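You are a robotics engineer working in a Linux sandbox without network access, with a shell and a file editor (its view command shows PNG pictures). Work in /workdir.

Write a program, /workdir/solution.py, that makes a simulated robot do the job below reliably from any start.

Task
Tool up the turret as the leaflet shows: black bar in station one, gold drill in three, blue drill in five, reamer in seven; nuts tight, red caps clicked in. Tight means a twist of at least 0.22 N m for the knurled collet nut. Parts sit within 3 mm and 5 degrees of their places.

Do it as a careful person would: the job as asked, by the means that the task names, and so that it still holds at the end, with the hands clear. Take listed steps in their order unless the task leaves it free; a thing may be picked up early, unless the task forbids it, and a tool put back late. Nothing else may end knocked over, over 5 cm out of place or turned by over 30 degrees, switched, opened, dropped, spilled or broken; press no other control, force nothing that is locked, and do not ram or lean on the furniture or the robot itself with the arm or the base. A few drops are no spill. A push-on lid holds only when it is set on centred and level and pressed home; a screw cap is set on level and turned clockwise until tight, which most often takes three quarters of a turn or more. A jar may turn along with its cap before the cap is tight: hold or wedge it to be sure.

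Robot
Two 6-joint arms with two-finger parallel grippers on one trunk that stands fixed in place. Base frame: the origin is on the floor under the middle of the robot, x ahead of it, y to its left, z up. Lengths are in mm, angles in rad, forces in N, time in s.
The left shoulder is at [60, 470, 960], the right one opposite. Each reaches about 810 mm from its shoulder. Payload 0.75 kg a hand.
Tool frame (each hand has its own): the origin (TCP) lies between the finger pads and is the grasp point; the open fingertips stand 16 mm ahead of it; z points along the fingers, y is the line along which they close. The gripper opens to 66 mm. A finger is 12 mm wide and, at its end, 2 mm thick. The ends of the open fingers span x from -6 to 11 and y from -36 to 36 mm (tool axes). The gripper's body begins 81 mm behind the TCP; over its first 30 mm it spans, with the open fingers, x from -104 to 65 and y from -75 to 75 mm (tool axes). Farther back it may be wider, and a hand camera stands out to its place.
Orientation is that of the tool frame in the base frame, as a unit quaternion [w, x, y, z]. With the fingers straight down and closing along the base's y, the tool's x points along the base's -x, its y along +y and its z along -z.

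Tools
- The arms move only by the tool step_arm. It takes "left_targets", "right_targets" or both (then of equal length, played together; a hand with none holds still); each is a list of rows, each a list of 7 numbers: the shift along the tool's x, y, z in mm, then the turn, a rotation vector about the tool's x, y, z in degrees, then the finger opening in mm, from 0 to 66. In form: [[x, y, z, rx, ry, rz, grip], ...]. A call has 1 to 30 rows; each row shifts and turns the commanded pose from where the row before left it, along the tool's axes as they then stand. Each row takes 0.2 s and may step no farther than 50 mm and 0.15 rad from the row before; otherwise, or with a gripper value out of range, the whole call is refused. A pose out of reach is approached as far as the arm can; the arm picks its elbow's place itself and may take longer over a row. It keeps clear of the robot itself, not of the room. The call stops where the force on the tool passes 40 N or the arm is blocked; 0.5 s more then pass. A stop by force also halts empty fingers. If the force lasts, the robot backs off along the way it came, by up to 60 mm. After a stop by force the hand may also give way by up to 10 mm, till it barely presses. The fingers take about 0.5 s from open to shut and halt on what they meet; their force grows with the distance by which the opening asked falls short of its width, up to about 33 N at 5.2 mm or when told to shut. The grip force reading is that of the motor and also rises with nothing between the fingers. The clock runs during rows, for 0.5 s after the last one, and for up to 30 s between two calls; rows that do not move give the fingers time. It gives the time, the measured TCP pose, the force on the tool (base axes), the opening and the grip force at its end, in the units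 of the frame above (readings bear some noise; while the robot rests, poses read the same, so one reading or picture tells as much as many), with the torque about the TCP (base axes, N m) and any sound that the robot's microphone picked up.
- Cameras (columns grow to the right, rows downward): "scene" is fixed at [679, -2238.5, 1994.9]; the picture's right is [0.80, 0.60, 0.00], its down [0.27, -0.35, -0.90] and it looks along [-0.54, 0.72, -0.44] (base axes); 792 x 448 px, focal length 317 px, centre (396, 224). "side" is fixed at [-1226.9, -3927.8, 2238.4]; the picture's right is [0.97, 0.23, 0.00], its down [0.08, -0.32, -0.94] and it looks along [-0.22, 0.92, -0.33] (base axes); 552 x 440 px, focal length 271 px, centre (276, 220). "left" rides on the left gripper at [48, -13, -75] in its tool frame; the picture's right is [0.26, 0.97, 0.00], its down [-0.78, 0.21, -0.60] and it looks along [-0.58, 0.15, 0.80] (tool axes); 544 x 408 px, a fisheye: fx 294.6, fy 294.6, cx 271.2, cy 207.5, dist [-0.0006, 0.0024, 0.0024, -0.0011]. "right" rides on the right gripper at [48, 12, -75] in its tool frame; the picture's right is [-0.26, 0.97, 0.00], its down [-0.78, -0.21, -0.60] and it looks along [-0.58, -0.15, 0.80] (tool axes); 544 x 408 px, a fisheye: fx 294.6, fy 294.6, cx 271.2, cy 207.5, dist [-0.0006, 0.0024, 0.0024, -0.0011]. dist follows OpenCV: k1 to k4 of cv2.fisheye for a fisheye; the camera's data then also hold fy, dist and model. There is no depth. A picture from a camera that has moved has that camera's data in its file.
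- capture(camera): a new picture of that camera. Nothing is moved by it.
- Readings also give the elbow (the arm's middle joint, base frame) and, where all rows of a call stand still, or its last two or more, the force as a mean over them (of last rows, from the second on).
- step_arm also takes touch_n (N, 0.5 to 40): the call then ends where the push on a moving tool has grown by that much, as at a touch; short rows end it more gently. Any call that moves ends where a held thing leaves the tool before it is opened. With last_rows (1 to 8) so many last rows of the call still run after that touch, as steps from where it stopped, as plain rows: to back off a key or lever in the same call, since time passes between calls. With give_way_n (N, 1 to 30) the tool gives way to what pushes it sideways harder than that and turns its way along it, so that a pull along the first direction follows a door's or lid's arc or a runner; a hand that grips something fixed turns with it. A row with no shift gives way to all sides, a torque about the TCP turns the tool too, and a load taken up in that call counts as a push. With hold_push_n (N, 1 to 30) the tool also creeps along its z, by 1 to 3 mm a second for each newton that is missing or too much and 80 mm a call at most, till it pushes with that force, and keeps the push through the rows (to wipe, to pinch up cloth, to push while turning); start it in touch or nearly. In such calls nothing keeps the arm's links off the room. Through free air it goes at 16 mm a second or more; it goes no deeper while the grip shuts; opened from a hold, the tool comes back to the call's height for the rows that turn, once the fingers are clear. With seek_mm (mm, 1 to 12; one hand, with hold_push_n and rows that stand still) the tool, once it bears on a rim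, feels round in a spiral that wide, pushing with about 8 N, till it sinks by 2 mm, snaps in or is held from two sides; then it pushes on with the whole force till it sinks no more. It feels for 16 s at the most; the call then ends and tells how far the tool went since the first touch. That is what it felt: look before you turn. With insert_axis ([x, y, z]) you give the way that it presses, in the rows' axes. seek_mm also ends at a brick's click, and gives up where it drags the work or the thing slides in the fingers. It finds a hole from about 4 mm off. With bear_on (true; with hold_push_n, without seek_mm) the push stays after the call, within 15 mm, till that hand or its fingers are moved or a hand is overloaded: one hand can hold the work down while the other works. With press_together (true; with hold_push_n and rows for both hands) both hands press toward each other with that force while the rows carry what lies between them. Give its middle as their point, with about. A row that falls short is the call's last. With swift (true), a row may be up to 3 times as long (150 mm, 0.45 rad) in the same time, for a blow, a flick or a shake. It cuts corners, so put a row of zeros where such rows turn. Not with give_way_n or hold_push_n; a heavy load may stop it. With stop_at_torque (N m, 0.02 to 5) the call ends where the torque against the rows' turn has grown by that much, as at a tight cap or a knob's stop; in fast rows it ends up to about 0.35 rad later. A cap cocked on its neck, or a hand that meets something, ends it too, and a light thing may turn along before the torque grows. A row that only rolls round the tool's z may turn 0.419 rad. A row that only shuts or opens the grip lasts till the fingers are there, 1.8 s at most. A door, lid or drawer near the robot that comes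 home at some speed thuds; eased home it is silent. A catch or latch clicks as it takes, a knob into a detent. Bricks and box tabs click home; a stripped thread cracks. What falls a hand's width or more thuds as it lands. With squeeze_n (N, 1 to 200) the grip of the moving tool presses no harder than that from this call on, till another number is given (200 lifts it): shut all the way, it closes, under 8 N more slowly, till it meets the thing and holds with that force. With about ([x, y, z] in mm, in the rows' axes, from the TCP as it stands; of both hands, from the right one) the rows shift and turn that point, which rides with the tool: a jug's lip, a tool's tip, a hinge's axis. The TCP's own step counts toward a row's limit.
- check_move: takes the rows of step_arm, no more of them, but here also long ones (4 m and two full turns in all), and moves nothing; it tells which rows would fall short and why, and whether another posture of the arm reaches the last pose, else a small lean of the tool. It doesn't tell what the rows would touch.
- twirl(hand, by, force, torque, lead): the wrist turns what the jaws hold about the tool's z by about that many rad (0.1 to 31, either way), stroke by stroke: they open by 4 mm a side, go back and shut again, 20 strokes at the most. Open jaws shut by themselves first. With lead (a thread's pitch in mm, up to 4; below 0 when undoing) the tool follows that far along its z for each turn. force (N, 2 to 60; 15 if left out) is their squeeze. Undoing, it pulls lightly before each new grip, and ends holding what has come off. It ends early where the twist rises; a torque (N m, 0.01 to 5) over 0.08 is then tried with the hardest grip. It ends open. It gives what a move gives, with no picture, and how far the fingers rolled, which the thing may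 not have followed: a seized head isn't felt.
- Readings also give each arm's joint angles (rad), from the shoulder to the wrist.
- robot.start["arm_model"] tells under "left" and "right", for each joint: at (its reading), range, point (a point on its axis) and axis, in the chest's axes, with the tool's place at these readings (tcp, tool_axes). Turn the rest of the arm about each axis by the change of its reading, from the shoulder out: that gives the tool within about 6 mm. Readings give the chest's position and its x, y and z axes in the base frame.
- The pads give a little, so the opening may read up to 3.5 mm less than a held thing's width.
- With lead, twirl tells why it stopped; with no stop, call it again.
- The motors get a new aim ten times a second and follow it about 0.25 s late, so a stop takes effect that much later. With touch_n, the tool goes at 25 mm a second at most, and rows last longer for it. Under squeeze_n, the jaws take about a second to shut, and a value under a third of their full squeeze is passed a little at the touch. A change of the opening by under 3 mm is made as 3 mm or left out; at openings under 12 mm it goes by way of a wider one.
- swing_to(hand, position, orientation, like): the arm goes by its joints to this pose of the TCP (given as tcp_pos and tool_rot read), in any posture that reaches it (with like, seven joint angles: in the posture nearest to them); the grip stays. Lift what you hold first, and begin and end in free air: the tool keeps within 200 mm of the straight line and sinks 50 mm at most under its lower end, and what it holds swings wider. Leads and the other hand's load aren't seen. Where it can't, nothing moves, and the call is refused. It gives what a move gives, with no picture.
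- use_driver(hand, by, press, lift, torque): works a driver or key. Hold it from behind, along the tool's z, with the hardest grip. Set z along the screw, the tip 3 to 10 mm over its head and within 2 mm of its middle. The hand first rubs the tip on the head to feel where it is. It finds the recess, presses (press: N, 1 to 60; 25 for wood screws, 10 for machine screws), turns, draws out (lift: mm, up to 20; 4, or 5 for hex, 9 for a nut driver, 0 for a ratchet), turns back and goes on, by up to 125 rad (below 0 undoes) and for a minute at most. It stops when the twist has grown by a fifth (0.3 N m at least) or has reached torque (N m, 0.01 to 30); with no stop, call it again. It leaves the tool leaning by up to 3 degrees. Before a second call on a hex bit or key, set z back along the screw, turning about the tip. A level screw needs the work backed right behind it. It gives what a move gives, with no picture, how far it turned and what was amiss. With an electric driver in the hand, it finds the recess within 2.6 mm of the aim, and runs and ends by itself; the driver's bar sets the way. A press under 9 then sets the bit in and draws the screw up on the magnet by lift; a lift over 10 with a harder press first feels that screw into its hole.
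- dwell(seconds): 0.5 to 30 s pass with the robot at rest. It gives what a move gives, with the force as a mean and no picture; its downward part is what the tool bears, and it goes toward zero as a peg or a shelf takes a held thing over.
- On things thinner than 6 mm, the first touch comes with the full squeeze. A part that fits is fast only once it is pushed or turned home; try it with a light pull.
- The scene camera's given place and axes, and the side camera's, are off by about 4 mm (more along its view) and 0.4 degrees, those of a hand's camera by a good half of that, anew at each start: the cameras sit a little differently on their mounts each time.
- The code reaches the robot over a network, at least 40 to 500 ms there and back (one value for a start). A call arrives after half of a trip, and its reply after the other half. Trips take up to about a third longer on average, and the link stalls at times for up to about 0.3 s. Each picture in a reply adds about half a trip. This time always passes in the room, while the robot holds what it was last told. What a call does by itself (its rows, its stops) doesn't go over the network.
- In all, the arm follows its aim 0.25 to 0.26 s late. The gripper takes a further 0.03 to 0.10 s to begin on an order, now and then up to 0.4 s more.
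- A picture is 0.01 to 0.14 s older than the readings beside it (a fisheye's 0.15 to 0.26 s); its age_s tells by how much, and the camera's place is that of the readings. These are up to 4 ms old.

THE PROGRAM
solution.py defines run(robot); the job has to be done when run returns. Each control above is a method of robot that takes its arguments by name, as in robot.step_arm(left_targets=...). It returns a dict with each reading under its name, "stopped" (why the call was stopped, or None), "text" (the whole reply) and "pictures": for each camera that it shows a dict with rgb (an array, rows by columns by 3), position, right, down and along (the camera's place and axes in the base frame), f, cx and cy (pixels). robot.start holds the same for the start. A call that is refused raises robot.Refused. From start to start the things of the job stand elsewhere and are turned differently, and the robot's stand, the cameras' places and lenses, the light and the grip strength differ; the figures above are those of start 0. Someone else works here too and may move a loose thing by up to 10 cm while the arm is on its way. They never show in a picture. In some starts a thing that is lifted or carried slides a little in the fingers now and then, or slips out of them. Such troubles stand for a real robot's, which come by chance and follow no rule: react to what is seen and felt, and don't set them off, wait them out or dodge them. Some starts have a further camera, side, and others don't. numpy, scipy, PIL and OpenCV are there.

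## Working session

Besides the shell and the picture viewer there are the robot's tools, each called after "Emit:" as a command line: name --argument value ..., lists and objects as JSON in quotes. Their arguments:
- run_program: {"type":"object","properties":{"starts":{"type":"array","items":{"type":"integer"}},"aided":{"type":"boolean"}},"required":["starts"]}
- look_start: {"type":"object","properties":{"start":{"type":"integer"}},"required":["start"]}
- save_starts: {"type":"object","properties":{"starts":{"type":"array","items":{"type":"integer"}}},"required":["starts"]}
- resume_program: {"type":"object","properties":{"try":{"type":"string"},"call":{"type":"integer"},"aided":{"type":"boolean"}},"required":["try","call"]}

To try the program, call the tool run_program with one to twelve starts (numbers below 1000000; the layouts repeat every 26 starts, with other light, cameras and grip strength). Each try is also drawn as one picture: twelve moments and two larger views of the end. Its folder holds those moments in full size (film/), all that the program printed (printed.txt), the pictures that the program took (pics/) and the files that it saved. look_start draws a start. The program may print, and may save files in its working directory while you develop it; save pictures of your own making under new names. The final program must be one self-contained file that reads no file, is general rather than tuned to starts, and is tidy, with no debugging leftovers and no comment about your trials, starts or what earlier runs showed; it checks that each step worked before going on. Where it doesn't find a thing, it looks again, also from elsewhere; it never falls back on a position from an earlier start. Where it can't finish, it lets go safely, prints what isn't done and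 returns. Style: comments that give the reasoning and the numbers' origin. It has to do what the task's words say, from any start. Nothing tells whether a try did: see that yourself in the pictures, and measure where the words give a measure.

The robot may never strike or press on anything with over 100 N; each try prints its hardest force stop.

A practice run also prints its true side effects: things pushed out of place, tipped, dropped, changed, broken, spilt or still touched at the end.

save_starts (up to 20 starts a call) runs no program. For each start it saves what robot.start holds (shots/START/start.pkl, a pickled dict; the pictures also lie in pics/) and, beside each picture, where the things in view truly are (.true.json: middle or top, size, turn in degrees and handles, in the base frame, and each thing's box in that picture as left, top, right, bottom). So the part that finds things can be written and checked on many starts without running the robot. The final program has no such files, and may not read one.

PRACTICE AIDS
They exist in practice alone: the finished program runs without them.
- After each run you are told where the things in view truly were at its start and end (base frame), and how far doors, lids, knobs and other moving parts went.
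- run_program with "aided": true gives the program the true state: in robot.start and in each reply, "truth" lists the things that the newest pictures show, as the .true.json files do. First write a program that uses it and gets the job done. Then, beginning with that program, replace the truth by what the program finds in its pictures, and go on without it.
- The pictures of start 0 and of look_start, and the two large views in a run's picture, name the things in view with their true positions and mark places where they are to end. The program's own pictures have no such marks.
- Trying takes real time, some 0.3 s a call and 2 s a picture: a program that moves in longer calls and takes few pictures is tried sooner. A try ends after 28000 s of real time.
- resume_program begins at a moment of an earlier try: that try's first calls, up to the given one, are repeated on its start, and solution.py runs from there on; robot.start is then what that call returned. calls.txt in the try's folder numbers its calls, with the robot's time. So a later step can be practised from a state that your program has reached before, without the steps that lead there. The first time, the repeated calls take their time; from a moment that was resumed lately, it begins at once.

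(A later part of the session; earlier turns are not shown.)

```bash
cd /workdir; cat src/f_rig.py src/e_room.py
```

```text
# ----------------------------------------------------------------------------- driving the arms
class Trouble(Exception):
    """A step did not come out as it should."""


OPEN = 66.0
STRETCHED = 1.0  # under this elbow angle, the joints' friction alone can read as 40 N on the tool


def slack(q):
    """How far each joint's command has to be ahead of it before friction lets it go.

    Read off the joints' lag in either direction and taken a quarter low, since too much would
    make the arm overshoot. The shoulder's grows with its load, that is with the wrist's reach.
    """
    reach = (about_y(q[1]) @ UPPER_ARM)[0] + FOREARM * math.sin(q[1] + q[2])
    return np.array([2.6, 0.022 * reach, 3.0, 0.5, 1.0, 2.5]) * 1e-3


def pace(q):
    """The longest row, in mm. A stretched arm goes slowly, since its drag would stop the move."""
    return float(np.clip(45 * (q[2] - 0.45), 10, 40))


def frame(position, axes):
    return Pose(position, Rotation.from_matrix(np.array(axes, float).T).as_matrix())


def picture_pose(picture):
    return frame(picture["position"], [picture[name] for name in ("right", "down", "along")])


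def refined(hand, q, pose):
    """Joint readings, sharpened by a reading of the tool's pose; both are rounded."""
    J = jacobian(hand, q) / spread(0.2, 0.06)[:, None]
    miss = forward(hand, q).step_to(pose) / spread(0.2, 0.06)
    return q + np.linalg.solve(J.T @ J + np.eye(6) / (0.15 * DEG) ** 2, J.T @ miss)


class Arm:
    def __init__(self, hand):
        self.hand = hand
        self.way = np.zeros(6)  # the direction in which each joint last went
        self.grip = OPEN
        self.load = None
        self.aim = None  # while it feels its way or presses: the posture that its command stands for
        self.q = self.opening = self.force = self.moment = None
        self.resting = True
        self.stops = 0  # those that have been put down to friction since the arm was last drawn in

    @property
    def origin(self):
        """The posture that the next move is reckoned from."""
        return self.q if self.aim is None else self.aim

    @property
    def lead(self):
        """How far the command has gone on without the tool."""
        return forward(self.hand, self.origin).p - forward(self.hand, self.q).p

    def read(self, reply):
        w, *xyz = reply[f"{self.hand}_tool_rot"]
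        pose = Pose(reply[f"{self.hand}_tcp_pos"], Rotation.from_quat([*xyz, w]).as_matrix())
        self.q = refined(self.hand, np.array(reply[f"{self.hand}_joint angles"])[REAL_JOINTS], pose)
        self.opening = reply[f"{self.hand}_gripper_width"]
        self.force, self.moment = (np.array(reply[f"{self.hand}_{name}"]) for name in ("contact_force", "moment"))

    def row(self, shift=(0, 0, 0), rotation=(0, 0, 0)):
        return [float(v) for v in (*shift, *np.degrees(rotation), self.grip)]

    def rows(self, path):
        """The rows that lead the joints from where they are along the path.

        Each joint's command leads by its slack, so that it sets off at once when it turns back.
        """
        rows, q = [], self.origin
        command = forward(self.hand, q + self.way * slack(q))
        for goal in path:
            self.way = np.where(np.abs(goal - q) > 0.6e-3, np.sign(goal - q), self.way)
            speeds = [jacobian(self.hand, posture) @ (goal - q) for posture in np.linspace(q, goal, 3)]
            count = max(math.ceil(max(norm(v[:3]) / min(pace(q), pace(goal)), norm(v[3:]) / 0.12, 1)) for v in speeds)
            for posture in np.linspace(q, goal, count + 1)[1:]:
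                step = command.step_to(forward(self.hand, posture + self.way * slack(posture)))
                # With the change of lead added, a step may pass the 50 mm and 0.15 rad that a row can take.
                parts = math.ceil(max(norm(step[:3]) / 49, norm(step[3:]) / 0.147, 1))
                for _ in range(parts):
                    rows.append(self.row(step[:3] @ command.R / parts, step[3:] @ command.R / parts))
                    command = command.nudged(step / parts)
            q = goal
        return rows


class Rig:
    """The robot's controls, in true poses."""

    def __init__(self, robot):
        self.robot = robot
        self.arms = {hand: Arm(hand) for hand in HANDS}
        self.reply = None
        self.clicks = 0
        self.attempt, self.setbacks = [], []  # places and holds: those being tried, and those that went wrong
        self.read(robot.start)
        self.calibration = Calibration()

    def read(self, reply):
        self.reply = reply
        self.clicks += any(sound in str(reply.get("heard")) for sound in ("snap", "click"))
        for arm in self.arms.values():
            arm.read(reply)
        return reply

    def note_setback(self):
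        self.attempt, self.setbacks = [], self.setbacks + self.attempt

    def tool(self, hand):
        return self.calibration.tool(hand, self.arms[hand].q)

    def send(self, hand, rows):
        """Plays the rows; returns False if a stretched arm's own friction may have stopped them."""
        arm = self.arms[hand]
        for first in range(0, len(rows), 30):
            try:
                stopped = self.read(self.robot.step_arm(**{f"{hand}_targets": rows[first:first + 30]}))["stopped"]
            except self.robot.Refused as refusal:
                raise Trouble(f"a move of the {hand} arm was refused: {refusal}") from refusal
            arm.stops = arm.stops + bool(stopped) if arm.q[2] < STRETCHED else 0
            if stopped:
                # A stop puts the command on the tool's measured pose.
                arm.aim, arm.way, arm.resting = None, np.zeros(6), True
                if "force" in stopped and 0 < arm.stops <= 8:
                    return False
                arm.stops = 0
                raise Trouble(f"the {hand} arm was {stopped}")
        arm.resting = not any(rows[-1][:6])
        return True

    def follow(self, hand, path, rest=0, pressing=False):
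        """Leads the arm along a path of postures.

        In free air the next move starts from where this one truly ends, which makes up for sag
        and friction. Against a thing that would pile up the push, so there it starts from the aim.
        """
        arm = self.arms[hand]
        while not self.send(hand, arm.rows(path) + [arm.row()] * rest):
            nearest = min(range(len(path)), key=lambda k: norm(path[k] - arm.q))
            path = path[nearest:]
        arm.aim = path[-1] if pressing else None

    def line(self, hand, start, end, spacing=12.0):
        """The postures along a straight move of the tool, without the first."""
        step = start.step_to(end)
        count = math.ceil(max(norm(step[:3]) / spacing, norm(step[3:]) / 0.1, 1e-6))
        path = [self.calibration.joints(hand, start.nudged(step * k / count)) for k in range(1, count + 1)]
        if any(map(beyond_reserve, path)):
            raise Trouble(f"the {hand} arm cannot follow a straight line there")
        return path

    def glide(self, hand, goal, spacing=12.0, rest=0, pressing=False):
        start = self.calibration.tool(hand, self.arms[hand].origin)
        self.follow(hand, self.line(hand, start, goal, spacing), rest=rest, pressing=pressing)

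    def shift(self, hand, move):
        """Shifts the command without turning it: any turn jogs the wrist by some 4 mrad."""
        arm = self.arms[hand]
        start = forward(hand, arm.origin)
        goal = inverse(hand, start.shifted(move))
        if beyond_reserve(goal):
            raise Trouble(f"the {hand} arm is at the end of its reach")
        count = max(1, math.ceil(norm(move) / 5))
        if self.send(hand, [arm.row(start.R.T @ move / count)] * count + [arm.row()]):
            arm.way = np.where(np.abs(goal - arm.origin) > 1.5e-3, np.sign(goal - arm.origin), arm.way)
            arm.aim = goal

    def settle(self, hand, goal, point, within=(0.8, 1.5), tries=6):
        """Brings a point of the tool to its place in the goal pose, within so much (level, in height).

        The joints stick and slip, so each try ends a little differently; returns the last miss.
        """
        for attempt in range(tries + 1):
            before = self.tool(hand)(point)
            miss = before - goal(point)
            if attempt == tries or (norm(miss[:2]) < within[0] + 0.1 * attempt and abs(miss[2]) < within[1] + 0.2 * attempt):
                return miss
            self.glide(hand, goal, rest=1, pressing=True)
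            if attempt and norm(miss) > 4 and norm(self.tool(hand)(point) - before) < 0.15 * norm(miss):
                raise Trouble(f"something is in the way of the {hand} hand")
            self.arms[hand].aim = None

    def relax(self, hand):
        """Takes back what the command presses with, so that the hand stays put when it opens."""
        arm = self.arms[hand]
        if norm(arm.lead) > 2:
            way = arm.way
            self.shift(hand, -arm.lead)
            arm.way = way
        arm.aim = None

    def set_grip(self, hand, opening):
        arm = self.arms[hand]
        arm.grip = float(np.clip(opening, 0, OPEN))
        while not self.send(hand, [arm.row()]):
            pass

    def picture(self, hand):
        arm = self.arms[hand]
        if not arm.resting:
            # A picture is a quarter of a second older than the readings that go with it.
            self.send(hand, [arm.row()])
        picture = self.robot.capture(camera=hand)["pictures"][hand]
        # The picture's own pose is the finest reading of the arm that there is.
        arm.q = refined(hand, arm.q, picture_pose(picture) @ MOUNTS[hand].inv())
        return View(hand, picture, arm.q, arm.opening)

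    def balls(self, hand, q=None, opening=None):
        """The arm with its hand and load, as balls in the base frame."""
        arm = self.arms[hand]
        q = arm.q if q is None else q
        tool, places, _ = links(hand, q + self.calibration.arm(hand)[:6])
        own = hand_balls(hand, arm.opening if opening is None else opening)
        if arm.load:
            own = np.vstack([own, placed(arm.load.kind.balls, arm.load.grasp)])
        return placed(np.vstack([placed(own, tool), link_balls(places)]), self.calibration.trunks[hand])

    def other_arm(self, hand):
        balls = self.balls(OTHER[hand])
        # The robot keeps a wide berth of its own from the other arm, and stops short within it.
        return Balls("other arm", balls[balls[:, 3] > 8] + [0, 0, 0, 15])

    def route(self, hand, goal, solids):
        """A path of postures to the goal that keeps clear: the straight one, else over the top."""
        start = self.arms[hand].q
        solids = solids + [self.other_arm(hand)]
        ends = [clearance(self.balls(hand, q), solids) for q in (start, goal)]
        best = None
        for first, last in ((0, 0), (40, 40), (90, 90), (0, 90), (90, 0), (150, 150), (230, 230), (310, 310)):
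            path = [start] + [raised(hand, q, up) for q, up in ((start, first), (goal, last)) if up] + [goal]
            postures = between(path)
            spare = math.inf
            for q in postures:
                # On the move the arm trails and cuts corners by up to 20 mm; near the ends, where
                # it is slow, it has only to keep the gap that it has there.
                gone = [norm(forward(hand, q).p - forward(hand, end).p) for end in (start, goal)]
                needed = min(22.0, *(gap - 1.5 + 0.15 * way for gap, way in zip(ends, gone)))
                spare = min(spare, clearance(self.balls(hand, q), solids) - needed, trunk_gap(hand, q) + 5)
                if best and spare < best[0]:
                    break
            if spare >= 0:
                return path[1:]
            if best is None or spare > best[0]:
                best = spare, path[1:]
        if best[0] < -8:
            raise Trouble(f"the {hand} arm has no clear way")
        return best[1]

    def travel(self, hand, goal, solids, rest=0):
        if beyond_reserve(goal):
            raise Trouble(f"the {hand} arm does not reach there")
        path = [self.arms[hand].q] + self.route(hand, goal, solids)
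        # The last twentieth goes in a row of its own, so that the arm does not swing past.
        self.follow(hand, between(path[:-1] + [goal + 0.05 * (path[-2] - goal), goal], 0.5), rest=rest)
        if norm(forward(hand, self.arms[hand].q).p - forward(hand, goal).p) > 45:
            raise Trouble(f"the {hand} arm has not arrived")


# ------------------------------------------------------------------------------ keeping clear
def balls_along(a, b, first, last):
    """Overlapping balls (x, y, z, radius) from a to b."""
    a, b = np.r_[a, first], np.r_[b, last]
    return np.linspace(a, b, max(2, math.ceil(norm(b[:3] - a[:3]) / (0.9 * max(first, last))) + 1))


# The hand, as one hand's camera shows the other: fingers, rail, camera, bracket and wrist. The
# balls behind the fingers are 4 mm too large, as the arm's place is less sure than the tool's.
FINGER_BALLS = np.vstack(
    [balls_along((tip, 1.3, 14.6), (pad, 4.5, 0), 1.8, 3.8) for tip, pad in ((0.6, -3.5), (3.8, 2.5), (7.1, 8.5))]
    + [balls_along((pad, 6.3, -6), (root, 16, -50), 5.3, 11) for pad, root in ((-4.5, -17), (2, 0), (8, 18))]
    + [balls_along((-14, 18, -68), (14, 18, -68), 13, 13)])
PALM_BALLS = np.vstack(
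    [balls_along((x, -66, -86), (x, 66, -86), 14, 14) for x in (-10, 10)]
    + [balls_along((30, 11, -85), (51, 13, -82), 12, 14), balls_along((-28, 0, -94), (-28, 0, -120), 16, 20)]
    + [balls_along((-60, y, -122), (-92, y, -112), 18, 19) for y in (-12, 12)]
    + [balls_along((0, 0, -118), (0, 0, -200), 25, 36)]) + [0, 0, 0, 4]
LINK_RADIUS = 42.0


@lru_cache(maxsize=64)
def hand_balls(hand, opening):
    fingers = [(FINGER_BALLS + [0, opening / 2, 0, 0]) * [1, side, 1, 1] for side in (-1, 1)]
    return np.vstack(fingers + [PALM_BALLS * [1, MIRROR[hand], 1, 1]])


def link_balls(places):
    share = np.linspace(0, 1, 7)[:, None]
    points = np.vstack([places[0] + share * (places[1] - places[0]), places[1] + share * (places[2] - places[1])])
    return np.c_[points[4:], np.full(len(points) - 4, LINK_RADIUS)]


def placed(balls, pose):
    return np.c_[pose(balls[:, :3]), balls[:, 3]]


class Balls:
    """A solid made of balls."""

    def __init__(self, name, balls):
        self.name, self.points, self.radii = name, balls[:, :3], balls[:, 3]
        self.centre = self.points.mean(0)
        self.reach = float((np.linalg.norm(self.points - self.centre, axis=1) + self.radii).max())

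    def distance(self, points):
        return (np.linalg.norm(points[..., None, :] - self.points, axis=-1) - self.radii).min(-1)

    def hides(self, eye, points, grow=0.0):
        rays, centres = (points - eye).reshape(-1, 3), self.points - eye
        length = np.linalg.norm(rays, axis=1)[:, None] + 1e-9

        def meets(some, middles, radii):
            along = rays[some] @ middles.T / length[some]
            nearest = np.clip(along, 0, length[some])
            return ((middles ** 2).sum(1) - 2 * along * nearest + nearest ** 2 < (radii + grow) ** 2).any(1)

        out = meets(slice(None), (self.centre - eye)[None], self.reach)
        close = np.flatnonzero(out)
        for some in np.array_split(close, len(close) // 1000 + 1):  # in pieces, to save memory
            out[some] = meets(some, centres, self.radii)
        return out.reshape(points.shape[:-1])


def clearance(balls, solids, enough=40.0):
    """The least gap between the balls and the solids, where that is less than enough."""
    points, radii = balls[:, :3], balls[:, 3]
    low, high = (points - radii[:, None]).min(0), (points + radii[:, None]).max(0)
    least = enough
    for solid in solids:
        if norm(solid.centre - np.clip(solid.centre, low, high)) - solid.reach < least:
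            near = ((points - solid.centre) ** 2).sum(1) < (solid.reach + radii + max(least, 0)) ** 2
            if near.any():
                least = min(least, float((solid.distance(points[near]) - radii[near]).min()))
    return least


# The robot stops short of its own trunk, a plate with a pedestal under each shoulder. These
# bounds are those at which check_move begins to say so.
TRUNK = [Prism("trunk", Pose(np.zeros(3)), rectangle(-250, 180, -590, 590), 700, 840)] + [
    Rod("pedestal", shoulder - 120 * UP, UP, 170, 100) for shoulder in SHOULDER.values()]


def trunk_gap(hand, q):
    """How far the arm is from the trunk by its readings, which are what the robot goes by."""
    tool, places, _ = links(hand, q)
    if min(tool.p[0], places[2, 0]) > 310:
        return math.inf
    return clearance(np.vstack([placed(hand_balls(hand, 50), tool), link_balls(places)]), TRUNK)


def usable(hand, q):
    return joint_room(q) > 0 and trunk_gap(hand, q) > 0


def raised(hand, q, height):
    """The posture that much higher: straight up, or where that would stretch the arm, about the shoulder."""
    tool = forward(hand, q)
    # At 1130 mm the hand is clear of everything; further up, the wrist would come over the shoulder.
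    height = float(np.clip(1130 - tool.p[2], 0, height))
    swing = height / max(norm((tool.p - SHOULDER[hand])[:2]), 200)
    straight_up = inverse(hand, tool.shifted(UP * height))
    if joint_room(straight_up) > 0 and straight_up[2] > 0.8 and np.abs(straight_up - q).max() < 1.2:
        return straight_up
    return np.clip(q + swing * np.array([0, -1, 0, 0, math.cos(q[3]), 0]), JOINT_LOW, JOINT_HIGH)


def between(path, step=0.06):
    """The path with postures put in so that no joint moves more than a step."""
    return [a + (b - a) * share for a, b in zip(path, path[1:])
            for share in np.linspace(0, 1, math.ceil(np.abs(b - a).max() / step) + 1)[1:]]
```

```bash
cd /workdir; cat off.py why.py dry.py xlog.py ex14.py state.py exres.py
```

```text
from dev import *
exec(open('/workdir/state.py').read())
class Fake:
    Refused=Exception
    def __init__(s):
        s.start=pickle.load(open('/workdir/shots/5/start.pkl','rb'))
KINDS={k.name:k for k in KIT}
def job_from(path):
    job=Job(Fake());set_state(job,pickle.load(open(path,'rb')))
    for h in HANDS: job.rig.arms[h].q=PARKED.copy()
    return job
def nearest(balls,solids,n=3):
    out=[]
    for s in solids:
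        d=s.distance(balls[:,:3])-balls[:,3];i=d.argmin();out.append((round(float(d[i]),1),s.name,int(i),balls[i].round()))
    return sorted(out,key=lambda t:t[0])[:n]
from off import *
from t20 import layout
def setup(n):
    O,parts,lf=layout(n);job=Job(Fake());sc=job.scout;c=sc.calibration;c.put_bench(O);c.sightings=[1]
    sc.parts=[Part(KINDS[p.kind.name],Pose(p.pose.p,p.pose.R)) for p in parts];sc.leaflet=Pose(lf.p,lf.R)
    for h in HANDS: job.rig.arms[h].q=PARKED.copy()
    return job
def why(rig,site,top=5,extra=8,leans=range(-150,151,5),lift=True):
    out=[];solids=site.nearby(330)
    for hand in HANDS:
      for lean in leans:
        for height in site.kind.grips:
          hold=Hold(hand,lean*DEG,height);own=hand_balls(hand,2*site.kind.radius_at(height)+extra)
          for spin in np.arange(0,360,5)*DEG:
            tool=hold.tool(site.pose,spin)
            if tool.R[2,2]>.05 or abs(tool.R[2,1])>.55: continue
            P=postures_for(rig,hand,[tool,tool.shifted(UP*site.lift),backed_off(tool)])
            if not P: continue
            swept=[tool.shifted(6*UP),backed_off(tool,21),backed_off(tool),tool.shifted(UP*site.lift/2),tool.shifted(UP*site.lift)]
            b=np.vstack([placed(own,p) for p in swept]+[link_balls(links(hand,P[0])[1])])
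            g=min(clearance(b,solids,10),clearance(placed(own,tool),solids,10)+.5)
            out.append((g,hand,lean,height,round(spin/DEG),round(min(q[2] for q in P),2),round(max(map(strain,P)),1),np.vstack([b,placed(own,tool)]),len(own)))
    out.sort(key=lambda o:-o[0])
    for o in out[:top]:
        n=nearest(o[7],solids,1)[0];print('    gap %.1f'%o[0],o[1:7],n[1],'ball',n[2]%o[8],'pose',n[2]//o[8])
    print('   ',len(out),'reachable')
if __name__=='__main__':
  for a in sys.argv[1:]:
    n,x,y=map(int,a.split(','));job=setup(n);B=job.scout.bench
    p=min(job.loose,key=lambda p:norm((B.inv()(p.middle)-[x,y,0])[:2]));print(n,B.p,p.kind.name,B.inv()(p.middle),p.pose.R[:,2],'leaflet',job.scout.leaflet.p,heading(job.scout.leaflet.R[:,0])/DEG)
    s=job.source(p);print('    cost',taking_cost(job.rig,s),'lift',s.lift);why(job.rig,s)
from off import *
from t20 import layout
import dev,types
OUT=[]
def tag(k): return k.name.split()[0][:3]+k.name.split()[-1][:1]
def route(rig,h,q,sc):
    try: rig.route(h,q,sc.solids())
    except Trouble:
        OUT[-1]+='!route';print('route',rig.arms[h].q,q,forward(h,rig.arms[h].q).p,forward(h,q).p,[nearest(rig.balls(h,x),sc.solids(),1) for x in (rig.arms[h].q,q)],trunk_gap(h,q))
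    rig.arms[h].q=q
def take(self,site,ap):
    rig,h,part=self.rig,self.hand,self.part;rig.clicks+=1;self.c=ap.cost
    OUT.append('%s%d%s'%(h[0],round(self.hold.lean/DEG),'' if self.hold.height==part.kind.grips[0] else 'h%d'%self.hold.height))
    for hh in HANDS: rig.arms[hh].q=PARKED.copy()
    tool=self.hold.tool(site.pose,ap.spin);rig.arms[h].opening=ap.opening;route(rig,h,rig.calibration.joints(h,backed_off(tool)),self.scout)
    part.grasp=tool.inv()@site.pose;part.pose=None;rig.arms[h].load=part;rig.arms[h].opening=grip_width(part.kind,self.hold.height)
    rig.arms[h].q=rig.calibration.joints(h,tool.shifted(UP*site.lift))
def over(self,site,ap):
    rig,h=self.rig,self.hand;self.site,self.approach=site,ap;OUT[-1]+='/%.0f+%.0f'%(self.c,ap.cost)
    route(rig,h,rig.calibration.joints(h,self.hold.tool(site.pose,ap.spin).shifted(UP*site.lift)),self.scout)
def put(self,site,ap):
    over(self,site,ap);rig,h=self.rig,self.hand
    rig.arms[h].load=None;self.part.pose=site.pose;rig.arms[h].opening=ap.opening;rig.arms[h].q=rig.calibration.joints(h,backed_off(self.hold.tool(site.pose,ap.spin)));route(rig,h,PARKED,self.scout)
def drag(self,other,end):
    B=self.scout.bench.inv();OUT.append('DRAG(%s %d,%d>%d,%d by %s)'%(tag(other.kind),*B(other.pose.p)[:2],*B(end)[:2],tag(self.kind)));other.pose=Pose(end)
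Carry.take,Carry.put,Carry.bring_over,Carry.drag=take,put,over,drag
Carry.rise=Carry.look=lambda *a:None
Rig.relax=Scout.look=lambda *a:None
def fit_at(self,step,views,h): return types.SimpleNamespace(pose=step.pose(self.scout.bench).shifted(-UP*6*(views=='down')),merit=1)
Job.fit_at=fit_at
def rd(scout,nut,seat):
    r=plan_run_down(scout,nut,seat);OUT.append('RUN:'+('%s%d/%.0f'%(r[1].hand[0],round(r[3]/DEG),r[0]) if r else 'NONE'));return 'down'
dev.run_down=rd
dev.tighten=lambda *r: OUT.append('T:'+','.join('%s%s%d'%(s.part.kind.name[7],s.hand[0],round(s.hold.lean/DEG)) for s in r))
old_aside=Job.set_aside
def aside(self,part,*a):
    OUT.append('[aside '+tag(part.kind));r=old_aside(self,part,*a);OUT.append('%s]'%('' if r else 'FAILED'));return r
Job.set_aside=aside
def fresh(n,jit=0):
    O,parts,lf=layout(n);job=Job(Fake());sc=job.scout;c=sc.calibration;c.put_bench(O);c.sightings=[1]
    if jit:
        c.x[:36]=np.random.default_rng(jit).normal(size=36)*np.r_[c.ARM_DOUBT,c.ARM_DOUBT]*.8;c.update()
    sc.parts=[Part(KINDS[p.kind.name],Pose(p.pose.p,p.pose.R)) for p in parts];sc.leaflet=Pose(lf.p,lf.R)
    for h in HANDS: job.rig.arms[h].q=PARKED.copy()
    return job
def dry(job,name,full=False):
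    t0=time.time();OUT.clear();sc=job.scout;B=sc.bench;lines=[' '.join(OUT)]
    for _ in range(40):
        st=next((s for s in job.steps if s.ready and not s.done),None)
        if st is None: break
        OUT.clear();OUT.append(tag(st.kind)+str(st.number)+':')
        if not st.part and not job.candidates(st): sc.parts.append(Part(st.kind,st.pose(B)));st.accept(sc.parts[-1]);st.clicked=True
        try: job.do(st)
        except Trouble as t:
            OUT.append('NONE(%s)'%t)
            if not st.part: p=job.candidates(st)[0];OUT.append(str(B.inv()(p.middle).round()));p.pose=st.pose(B);st.accept(p);st.clicked=True
            else: st.done=True
        l=' '.join(OUT).replace(': ',':')
        import re
        if full or re.search(r'NONE|DRAG|route|aside|[/+][7-9]\b|[/+]\d\d\b(?<!0)|[/+][1-4]0\b(?!/)|chu\w1',l): lines.append(l)
    print(name,B.p[:2].round(),'%.0fs'%(time.time()-t0),'  '.join(lines),flush=True)
    return job
if __name__=='__main__':
    for a in sys.argv[1:]:
        if a.endswith('pkl'): dry(job_from(a),a)
        else: dry(fresh(*map(int,a.split(':'))),a)


import pickle,time,resource
resource.setrlimit(resource.RLIMIT_DATA,(1_200_000_000,)*2)
np.set_printoptions(precision=1,suppress=True,linewidth=200)
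LOGF=open('log.txt','w')
ROBOT=[None]
def log(*a): print(*a,file=LOGF,flush=True)
class Spy:
    def __init__(s,robot): s._r=robot; s.start=robot.start; s.Refused=robot.Refused; s.n=0; s.last=robot.start; s.truth=[]; s.O=None; ROBOT[0]=s; s.moves=[]
    def __getattr__(s,name):
        def f(**k):
            r=getattr(s._r,name)(**k); s.n+=1; s.last=r
            if name=='capture': s.truth=r.get('truth') or []
            if r.get('stopped') or r.get('heard'): log('      !!',s.n,r.get('stopped'),r.get('heard'))
            if s.O is None:
                d=[t for t in s.truth if t['name']=='twist drill']
                if d: d=d[0]['centre'];s.O=np.array([round((d[0]-60)/5)*5,round((d[1]+192.5)/10)*10,740.])
            return r
        return f
SAVED=[];SERVO=[]
def wrap_method(cls,name):
    def deco(fn):
        old=getattr(cls,name)
        setattr(cls,name,lambda self,*a,**k: fn(old,self,*a,**k))
    return deco
@wrap_method(Scout,'look')
def _(old,self,hand):
    v=old(self,hand);B=self.bench.inv();R=ROBOT[0];load=self.rig.arms[hand].load
    pic=dict(R.last['pictures'][hand]);pic['jpg']=cv2.imencode('.jpg',pic.pop('rgb'),[cv2.IMWRITE_JPEG_QUALITY,96])[1]
    SAVED.append(dict(hand=hand,pic=pic,q=v.q,opening=v.opening,anchored=v.anchored,camera=P2(B@v.camera),
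        mount=P2(self.calibration.mounts[hand]),bench=P2(self.bench),call=R.n,truth=R.truth,O=R.O,
        parts=[(p.kind.name,P2(B@p.pose)) for p in self.parts if p.pose],held=(load.kind.name,P2(load.grasp)) if load else None,
        other=B(v.blockers[0].points) if v.blockers else None,otherr=v.blockers[0].radii if v.blockers else None))
    v.index=len(SAVED)-1
    return v
def save_views(): pickle.dump(SAVED,open('views.pkl','wb'));pickle.dump(SERVO,open('servo.pkl','wb'))
KN={'boring holder':BORING_HOLDER,'collet holder':COLLET_HOLDER,'reducing sleeve':SLEEVE,'spring collet':COLLET,'knurled collet nut':NUT,'blanking cap':CAP,'twist drill':GOLD_DRILL,'boring bar':BLACK_BAR,'reamer':REAMER,'short spot drill':BLUE_DRILL}
KINDS={k.name:k for k in KN.values()}
def vs_truth(sc,kind,pose):
    R=ROBOT[0]
    c=[t for t in R.truth if KN.get(t['name']) is kind]
    if not c or R.O is None: return ''
    p=sc.bench.inv()(pose(UP*kind.length/2))+R.O
    t=min(c,key=lambda t:norm(t['centre']-p));return 'T%s t%d/%d y%d'%(np.array(t['centre'])-p,t['tilt'],angle_between(pose.R[:,2],UP)/DEG+.5,t['yaw'])
@wrap_method(Rig,'follow')
def _(old,self,hand,path,*a,**k):
    arm=self.arms[hand];q0,aim,way=arm.q.copy(),arm.aim,arm.way.copy()
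    try: old(self,hand,path,*a,**k)
    finally: SERVO.append(dict(hand=hand,q0=q0,aim=aim,way0=way,way=arm.way.copy(),goal=path[-1],n=len(path),q=arm.q.copy(),k=k,call=ROBOT[0].n,F=arm.force,M=arm.moment,load=arm.load and arm.load.kind.name))
@wrap_method(Scout,'confirm')
def _(old,self,part,views):
    p0=part.pose;f=Fit(part.kind,*self.at_rest(part.kind,part.pose),views,self.solids([part]),(7,4,3,2))
    log('  confirm v',[v.index for v in views],[int(v.anchored) for v in views],'a%.2f c%.2f'%(f.agrees,f.coloured),'d',f.pose.p-p0.p,vs_truth(self,part.kind,f.pose))
    old(self,part,views)
@wrap_method(Carry,'take')
def _(old,self,site,ap):
    log('TAKE',self.kind.name,self.hand,'lean %.0f h%.0f spin %.0f open %.0f cost %.1f'%(self.hold.lean/DEG,self.hold.height,ap.spin/DEG,ap.opening,ap.cost),self.scout.bench.inv()(site.pose.p),'lift',site.lift,'call',ROBOT[0].n,'t',self.rig.reply['time'])
    old(self,site,ap)
@wrap_method(Carry,'bring_over')
def _(old,self,site,ap):
    log(' PUT',self.scout.bench.inv()(site.pose.p),'spin %.0f cost %.1f'%(ap.spin/DEG,ap.cost),'lift',site.lift,'w',self.arm.opening,'call',ROBOT[0].n)
    old(self,site,ap)
@wrap_method(Carry,'look')
def _(old,self,*a):
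    g=self.part.grasp;f=old(self,*a);g2=self.part.grasp;v=self.view
    log('  look%s v%d%s'%('@' if a else '',v.index,'' if v.anchored else '(free)'),'a%.2f n%d'%(f.agrees,f.count),'dfoot',v.tool.R@(g2.p-g.p),'dax %.1f'%(angle_between(g.R[:,2],g2.R[:,2])/DEG),'corr',self.scout.for_arm(v,v.tool).p-v.tool.p,
        *(['off',(v.tool@g2).p-self.site.mouth.point] if a else []),vs_truth(self.scout,self.kind,v.tool@g2))
    SAVED[-1]['held']=(self.kind.name,P2(g2))
    return f
@wrap_method(Carry,'find_mouth')
def _(old,self,m,pt):
    p=old(self,m,pt)
    if m and m.part: log('  mouth',p-pt,'a%.2f'%self.scout.refit(m.part,[self.view],SEATED).agrees,vs_truth(self.scout,m.part.kind,m.part.pose.shifted(p-pt)))
    return p
TRACE=[None]
@wrap_method(Rig,'shift')
def _(old,self,hand,move):
    old(self,hand,move)
    if TRACE[0]: TRACE[0]()
def traced(name,ref):
    @wrap_method(Carry,name)
    def _(old,self,*a):
        out=[]
        def f():
            m=self.foot()-ref(self,*a);out.append('%.1f,%.1f,%.1f(%.0f)'%(*m,self.arm.lead[2]))
        f();TRACE[0]=f;r=None
        try: r=old(self,*a)
        finally: TRACE[0]=None;log('   '+name,r,' '.join(out),'F',self.arm.force,'lead',self.arm.lead,'call',ROBOT[0].n)
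        return r
traced('feel_down',lambda s,p,*a:p);traced('lower',lambda s,l:np.r_[(s.site.pose.p if s.site else s.foot())[:2],l]);traced('click_in',lambda s:s.site.pose.p)
@wrap_method(Job,'fit_at')
def _(old,self,step,views,*a):
    f=old(self,step,views,*a)
    if len(views)==1 or f.merit>.4: log(' AT',step,'v',[v.index for v in views],'a%.2f c%.2f n%d'%(f.agrees,f.coloured,f.count),self.scout.bench.inv()(f.pose.p)-station(step.number)*[1,1,0],'home',step.is_home(self.scout.bench,f.pose),vs_truth(self.scout,step.kind,f.pose),'t',self.rig.reply['time'])
    return f
@wrap_method(Job,'review')
def _(old,self,step,views):
    if step.part and step.ready:
        near=views_of(step.part.middle,views,self.scout.solids([step.part]));f=near and self.scout.refit(step.part,near,SEATED)
        if f: REV.append('%s%d %.2f/%d'%(step.kind.name[:3],step.number,f.merit,f.count))
    old(self,step,views)
    if step is self.steps[-1]: log('REVIEW',' '.join(REV));REV.clear()
REV=[]
@wrap_method(Job,'take_stock')
def _(old,self):
    old(self);log('STOCK missing',[k.name for k in self.scout.missing()],'odd',[(p.kind.name,self.scout.bench.inv()(p.middle).round(),round(angle_between(p.pose.R[:,2],UP)/DEG)) for p in self.loose if angle_between(p.pose.R[:,2],UP)>3*DEG],'call',ROBOT[0].n)
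@wrap_method(Job,'set_aside')
def _(old,self,part,*a):
    log('ASIDE',part.kind.name);r=old(self,part,*a);log('ASIDE',r);return r
_print=print
def print(*a,**k):
    if 'file' in k: return _print(*a,**k)
    _print(*a,**k);log('PRINT',*a,'call',ROBOT[0].n)
@wrap_method(Spanner,'arrive')
def _(old,self):
    log('SPANNER',self.hand,'lean %.0f spin %.0f stroke %.0f off %.0f'%(self.hold.lean/DEG,self.spin/DEG,self.stroke/DEG,wrap(self.spin-self.stroke/2-heading(self.nut.pose.p-SHOULDER[self.hand]))/DEG),'call',ROBOT[0].n);old(self)
    log('   ',vs_truth(self.scout,NUT,self.nut.pose),'w',self.arm.opening,rel_yaw(self),'q',(self.arm.q/DEG).round())
def rel_yaw(sp,capture=False):
    R=ROBOT[0]
    if not R.truth: return ''
    if capture: R.capture(camera=sp.hand)
    p=sp.scout.bench.inv()(sp.nut.pose.p)+R.O;out={t['name'][0]:t for t in R.truth if t['name'] in('collet holder','knurled collet nut') and norm((np.array(t['centre'])-p)[:2])<12}
    n,h=out.get('k'),out.get('c')
    return '[h%s rel %s t%s z%s]'%(h and h['yaw'],n and h and round((n['yaw']-h['yaw']+180)%360-180,1),n and n['tilt'],n and n['centre'][2])
SW=[]
@wrap_method(Spanner,'swing')
def _(old,self,a,b,*r,**k):
    old(self,a,b,*r,**k);arm=self.arm
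    if self.side: SW.append((a!=b,self.side,self.twist(),norm(arm.force),-arm.force@unit(cross(UP,self.nut.pose.p-SHOULDER[self.hand]))))
    elif arm.grip==0 and a!=b:
        log('   swing got %.1f'%(wrap(heading(self.rig.tool(self.hand).R[:,1])-heading(self.tool(b).R[:,1]))/DEG),self.rig.tool(self.hand)(self.hold.pad)-self.tool(b)(self.hold.pad),'F',arm.force,'tw %.2f'%self.twist())
@wrap_method(Spanner,'wedged_stroke')
def _(old,self,side):
    SW.clear();r=None
    try: r=old(self,side);return r
    finally:
        ramp=[s for s in SW if not s[0]];go=[s for s in SW if s[0]]
        log('   wedge',r and '%.2f'%r,'lead %.2f tw0 %.2f push %.0f>%.0f maxF %.0f'%(SW[-1][1],ramp[-1][2],ramp[-1][4],SW[-1][4],max(s[3] for s in SW)) if ramp else '',' '.join('%.2f'%s[2] for s in go),'w',self.arm.opening,rel_yaw(self,True),'call',ROBOT[0].n)
def dump_state(job,tag):
    R=ROBOT[0];pickle.dump(dict(get_state(job),O=R.O),open(f'state_{tag}.pkl','wb'));log('STATE',tag,'call',R.n,'t',job.rig.reply['time'])
def load_state(job,path):
    st=pickle.load(open(path,'rb'));set_state(job,st);ROBOT[0].O=st['O']
COUNT=[0]
@wrap_method(Job,'do')
def _(old,self,step):
    dump_state(self,str(COUNT[0]));COUNT[0]+=1;log('DO',step,step.number,'f',step.failures);old(self,step)
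@wrap_method(Carry,'drag')
def _(old,self,other,end):
    B=self.scout.bench.inv();log('DRAG',other.kind.name,B(other.pose.p),B(end),'call',ROBOT[0].n);old(self,other,end);log('DRAGGED',B(other.pose.p))
_run=run
def run(robot):
    global MOST_FAILURES
    MOST_FAILURES=5
    try: _run(Spy(robot))
    finally: save_views()

def P2(p): return None if p is None else (p.p,p.R)
def P1(p): return None if p is None else Pose(*p)
def get_state(job):
    sc=job.scout;c=sc.calibration
    return dict(x=c.x,guess=c.guess,doubt=c.doubt,bench=P2(c.bench),sight=[(h,q,P2(s),i) for h,q,s,i in c.sightings],ms=[(h,P2(m),i) for h,m,i in c.mount_sightings],
      parts=[(p.kind.name,P2(p.pose),P2(p.grasp),job.steps.index(p.step) if p.step else None) for p in sc.parts],leaflet=P2(sc.leaflet),wood=sc.wood,done=[s.done for s in job.steps],
      setbacks=[(p,h.hand,h.lean,h.height) for p,h in sc.rig.setbacks],
      arms={h:(a.way,a.grip,sc.parts.index(a.load) if a.load else None) for h,a in sc.rig.arms.items()})
def set_state(job,st):
    sc=job.scout;c=sc.calibration
    c.x,c.guess,c.doubt=st['x'],st['guess'],st['doubt'];c.sightings=[(h,q,P1(s),i) for h,q,s,i in st['sight']];c.mount_sightings=[(h,P1(m),i) for h,m,i in st['ms']]
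    c.bench=P1(st['bench']);c.update();sc.parts=[]
    K={k.name:k for k in KIT}
    for n,p,g,k in st['parts']:
        part=Part(K[n],P1(p));part.grasp=P1(g);sc.parts.append(part)
        if k is not None: job.steps[k].accept(part)
    for s,d in zip(job.steps,st['done']): s.done=s.clicked=d
    sc.calibrated=True;sc.leaflet=P1(st['leaflet']);sc.wood=st['wood'];sc.rig.setbacks=[(p,Hold(*h)) for p,*h in st.get('setbacks',[])]
    for h,(w,g,l) in st['arms'].items():
        a=sc.rig.arms[h];a.way,a.grip,a.load=w,g,None if l is None else sc.parts[l]
def run(robot):
    R=Spy(robot);job=Job(R);load_state(job,STATE_PATH)
    try:
        for _ in range(N_STEPS):
            step=next(s for s in job.steps if s.ready and not s.done)
            job.do(step)
    except Trouble as t: print('TROUBLE',t)
    finally: save_views()
```

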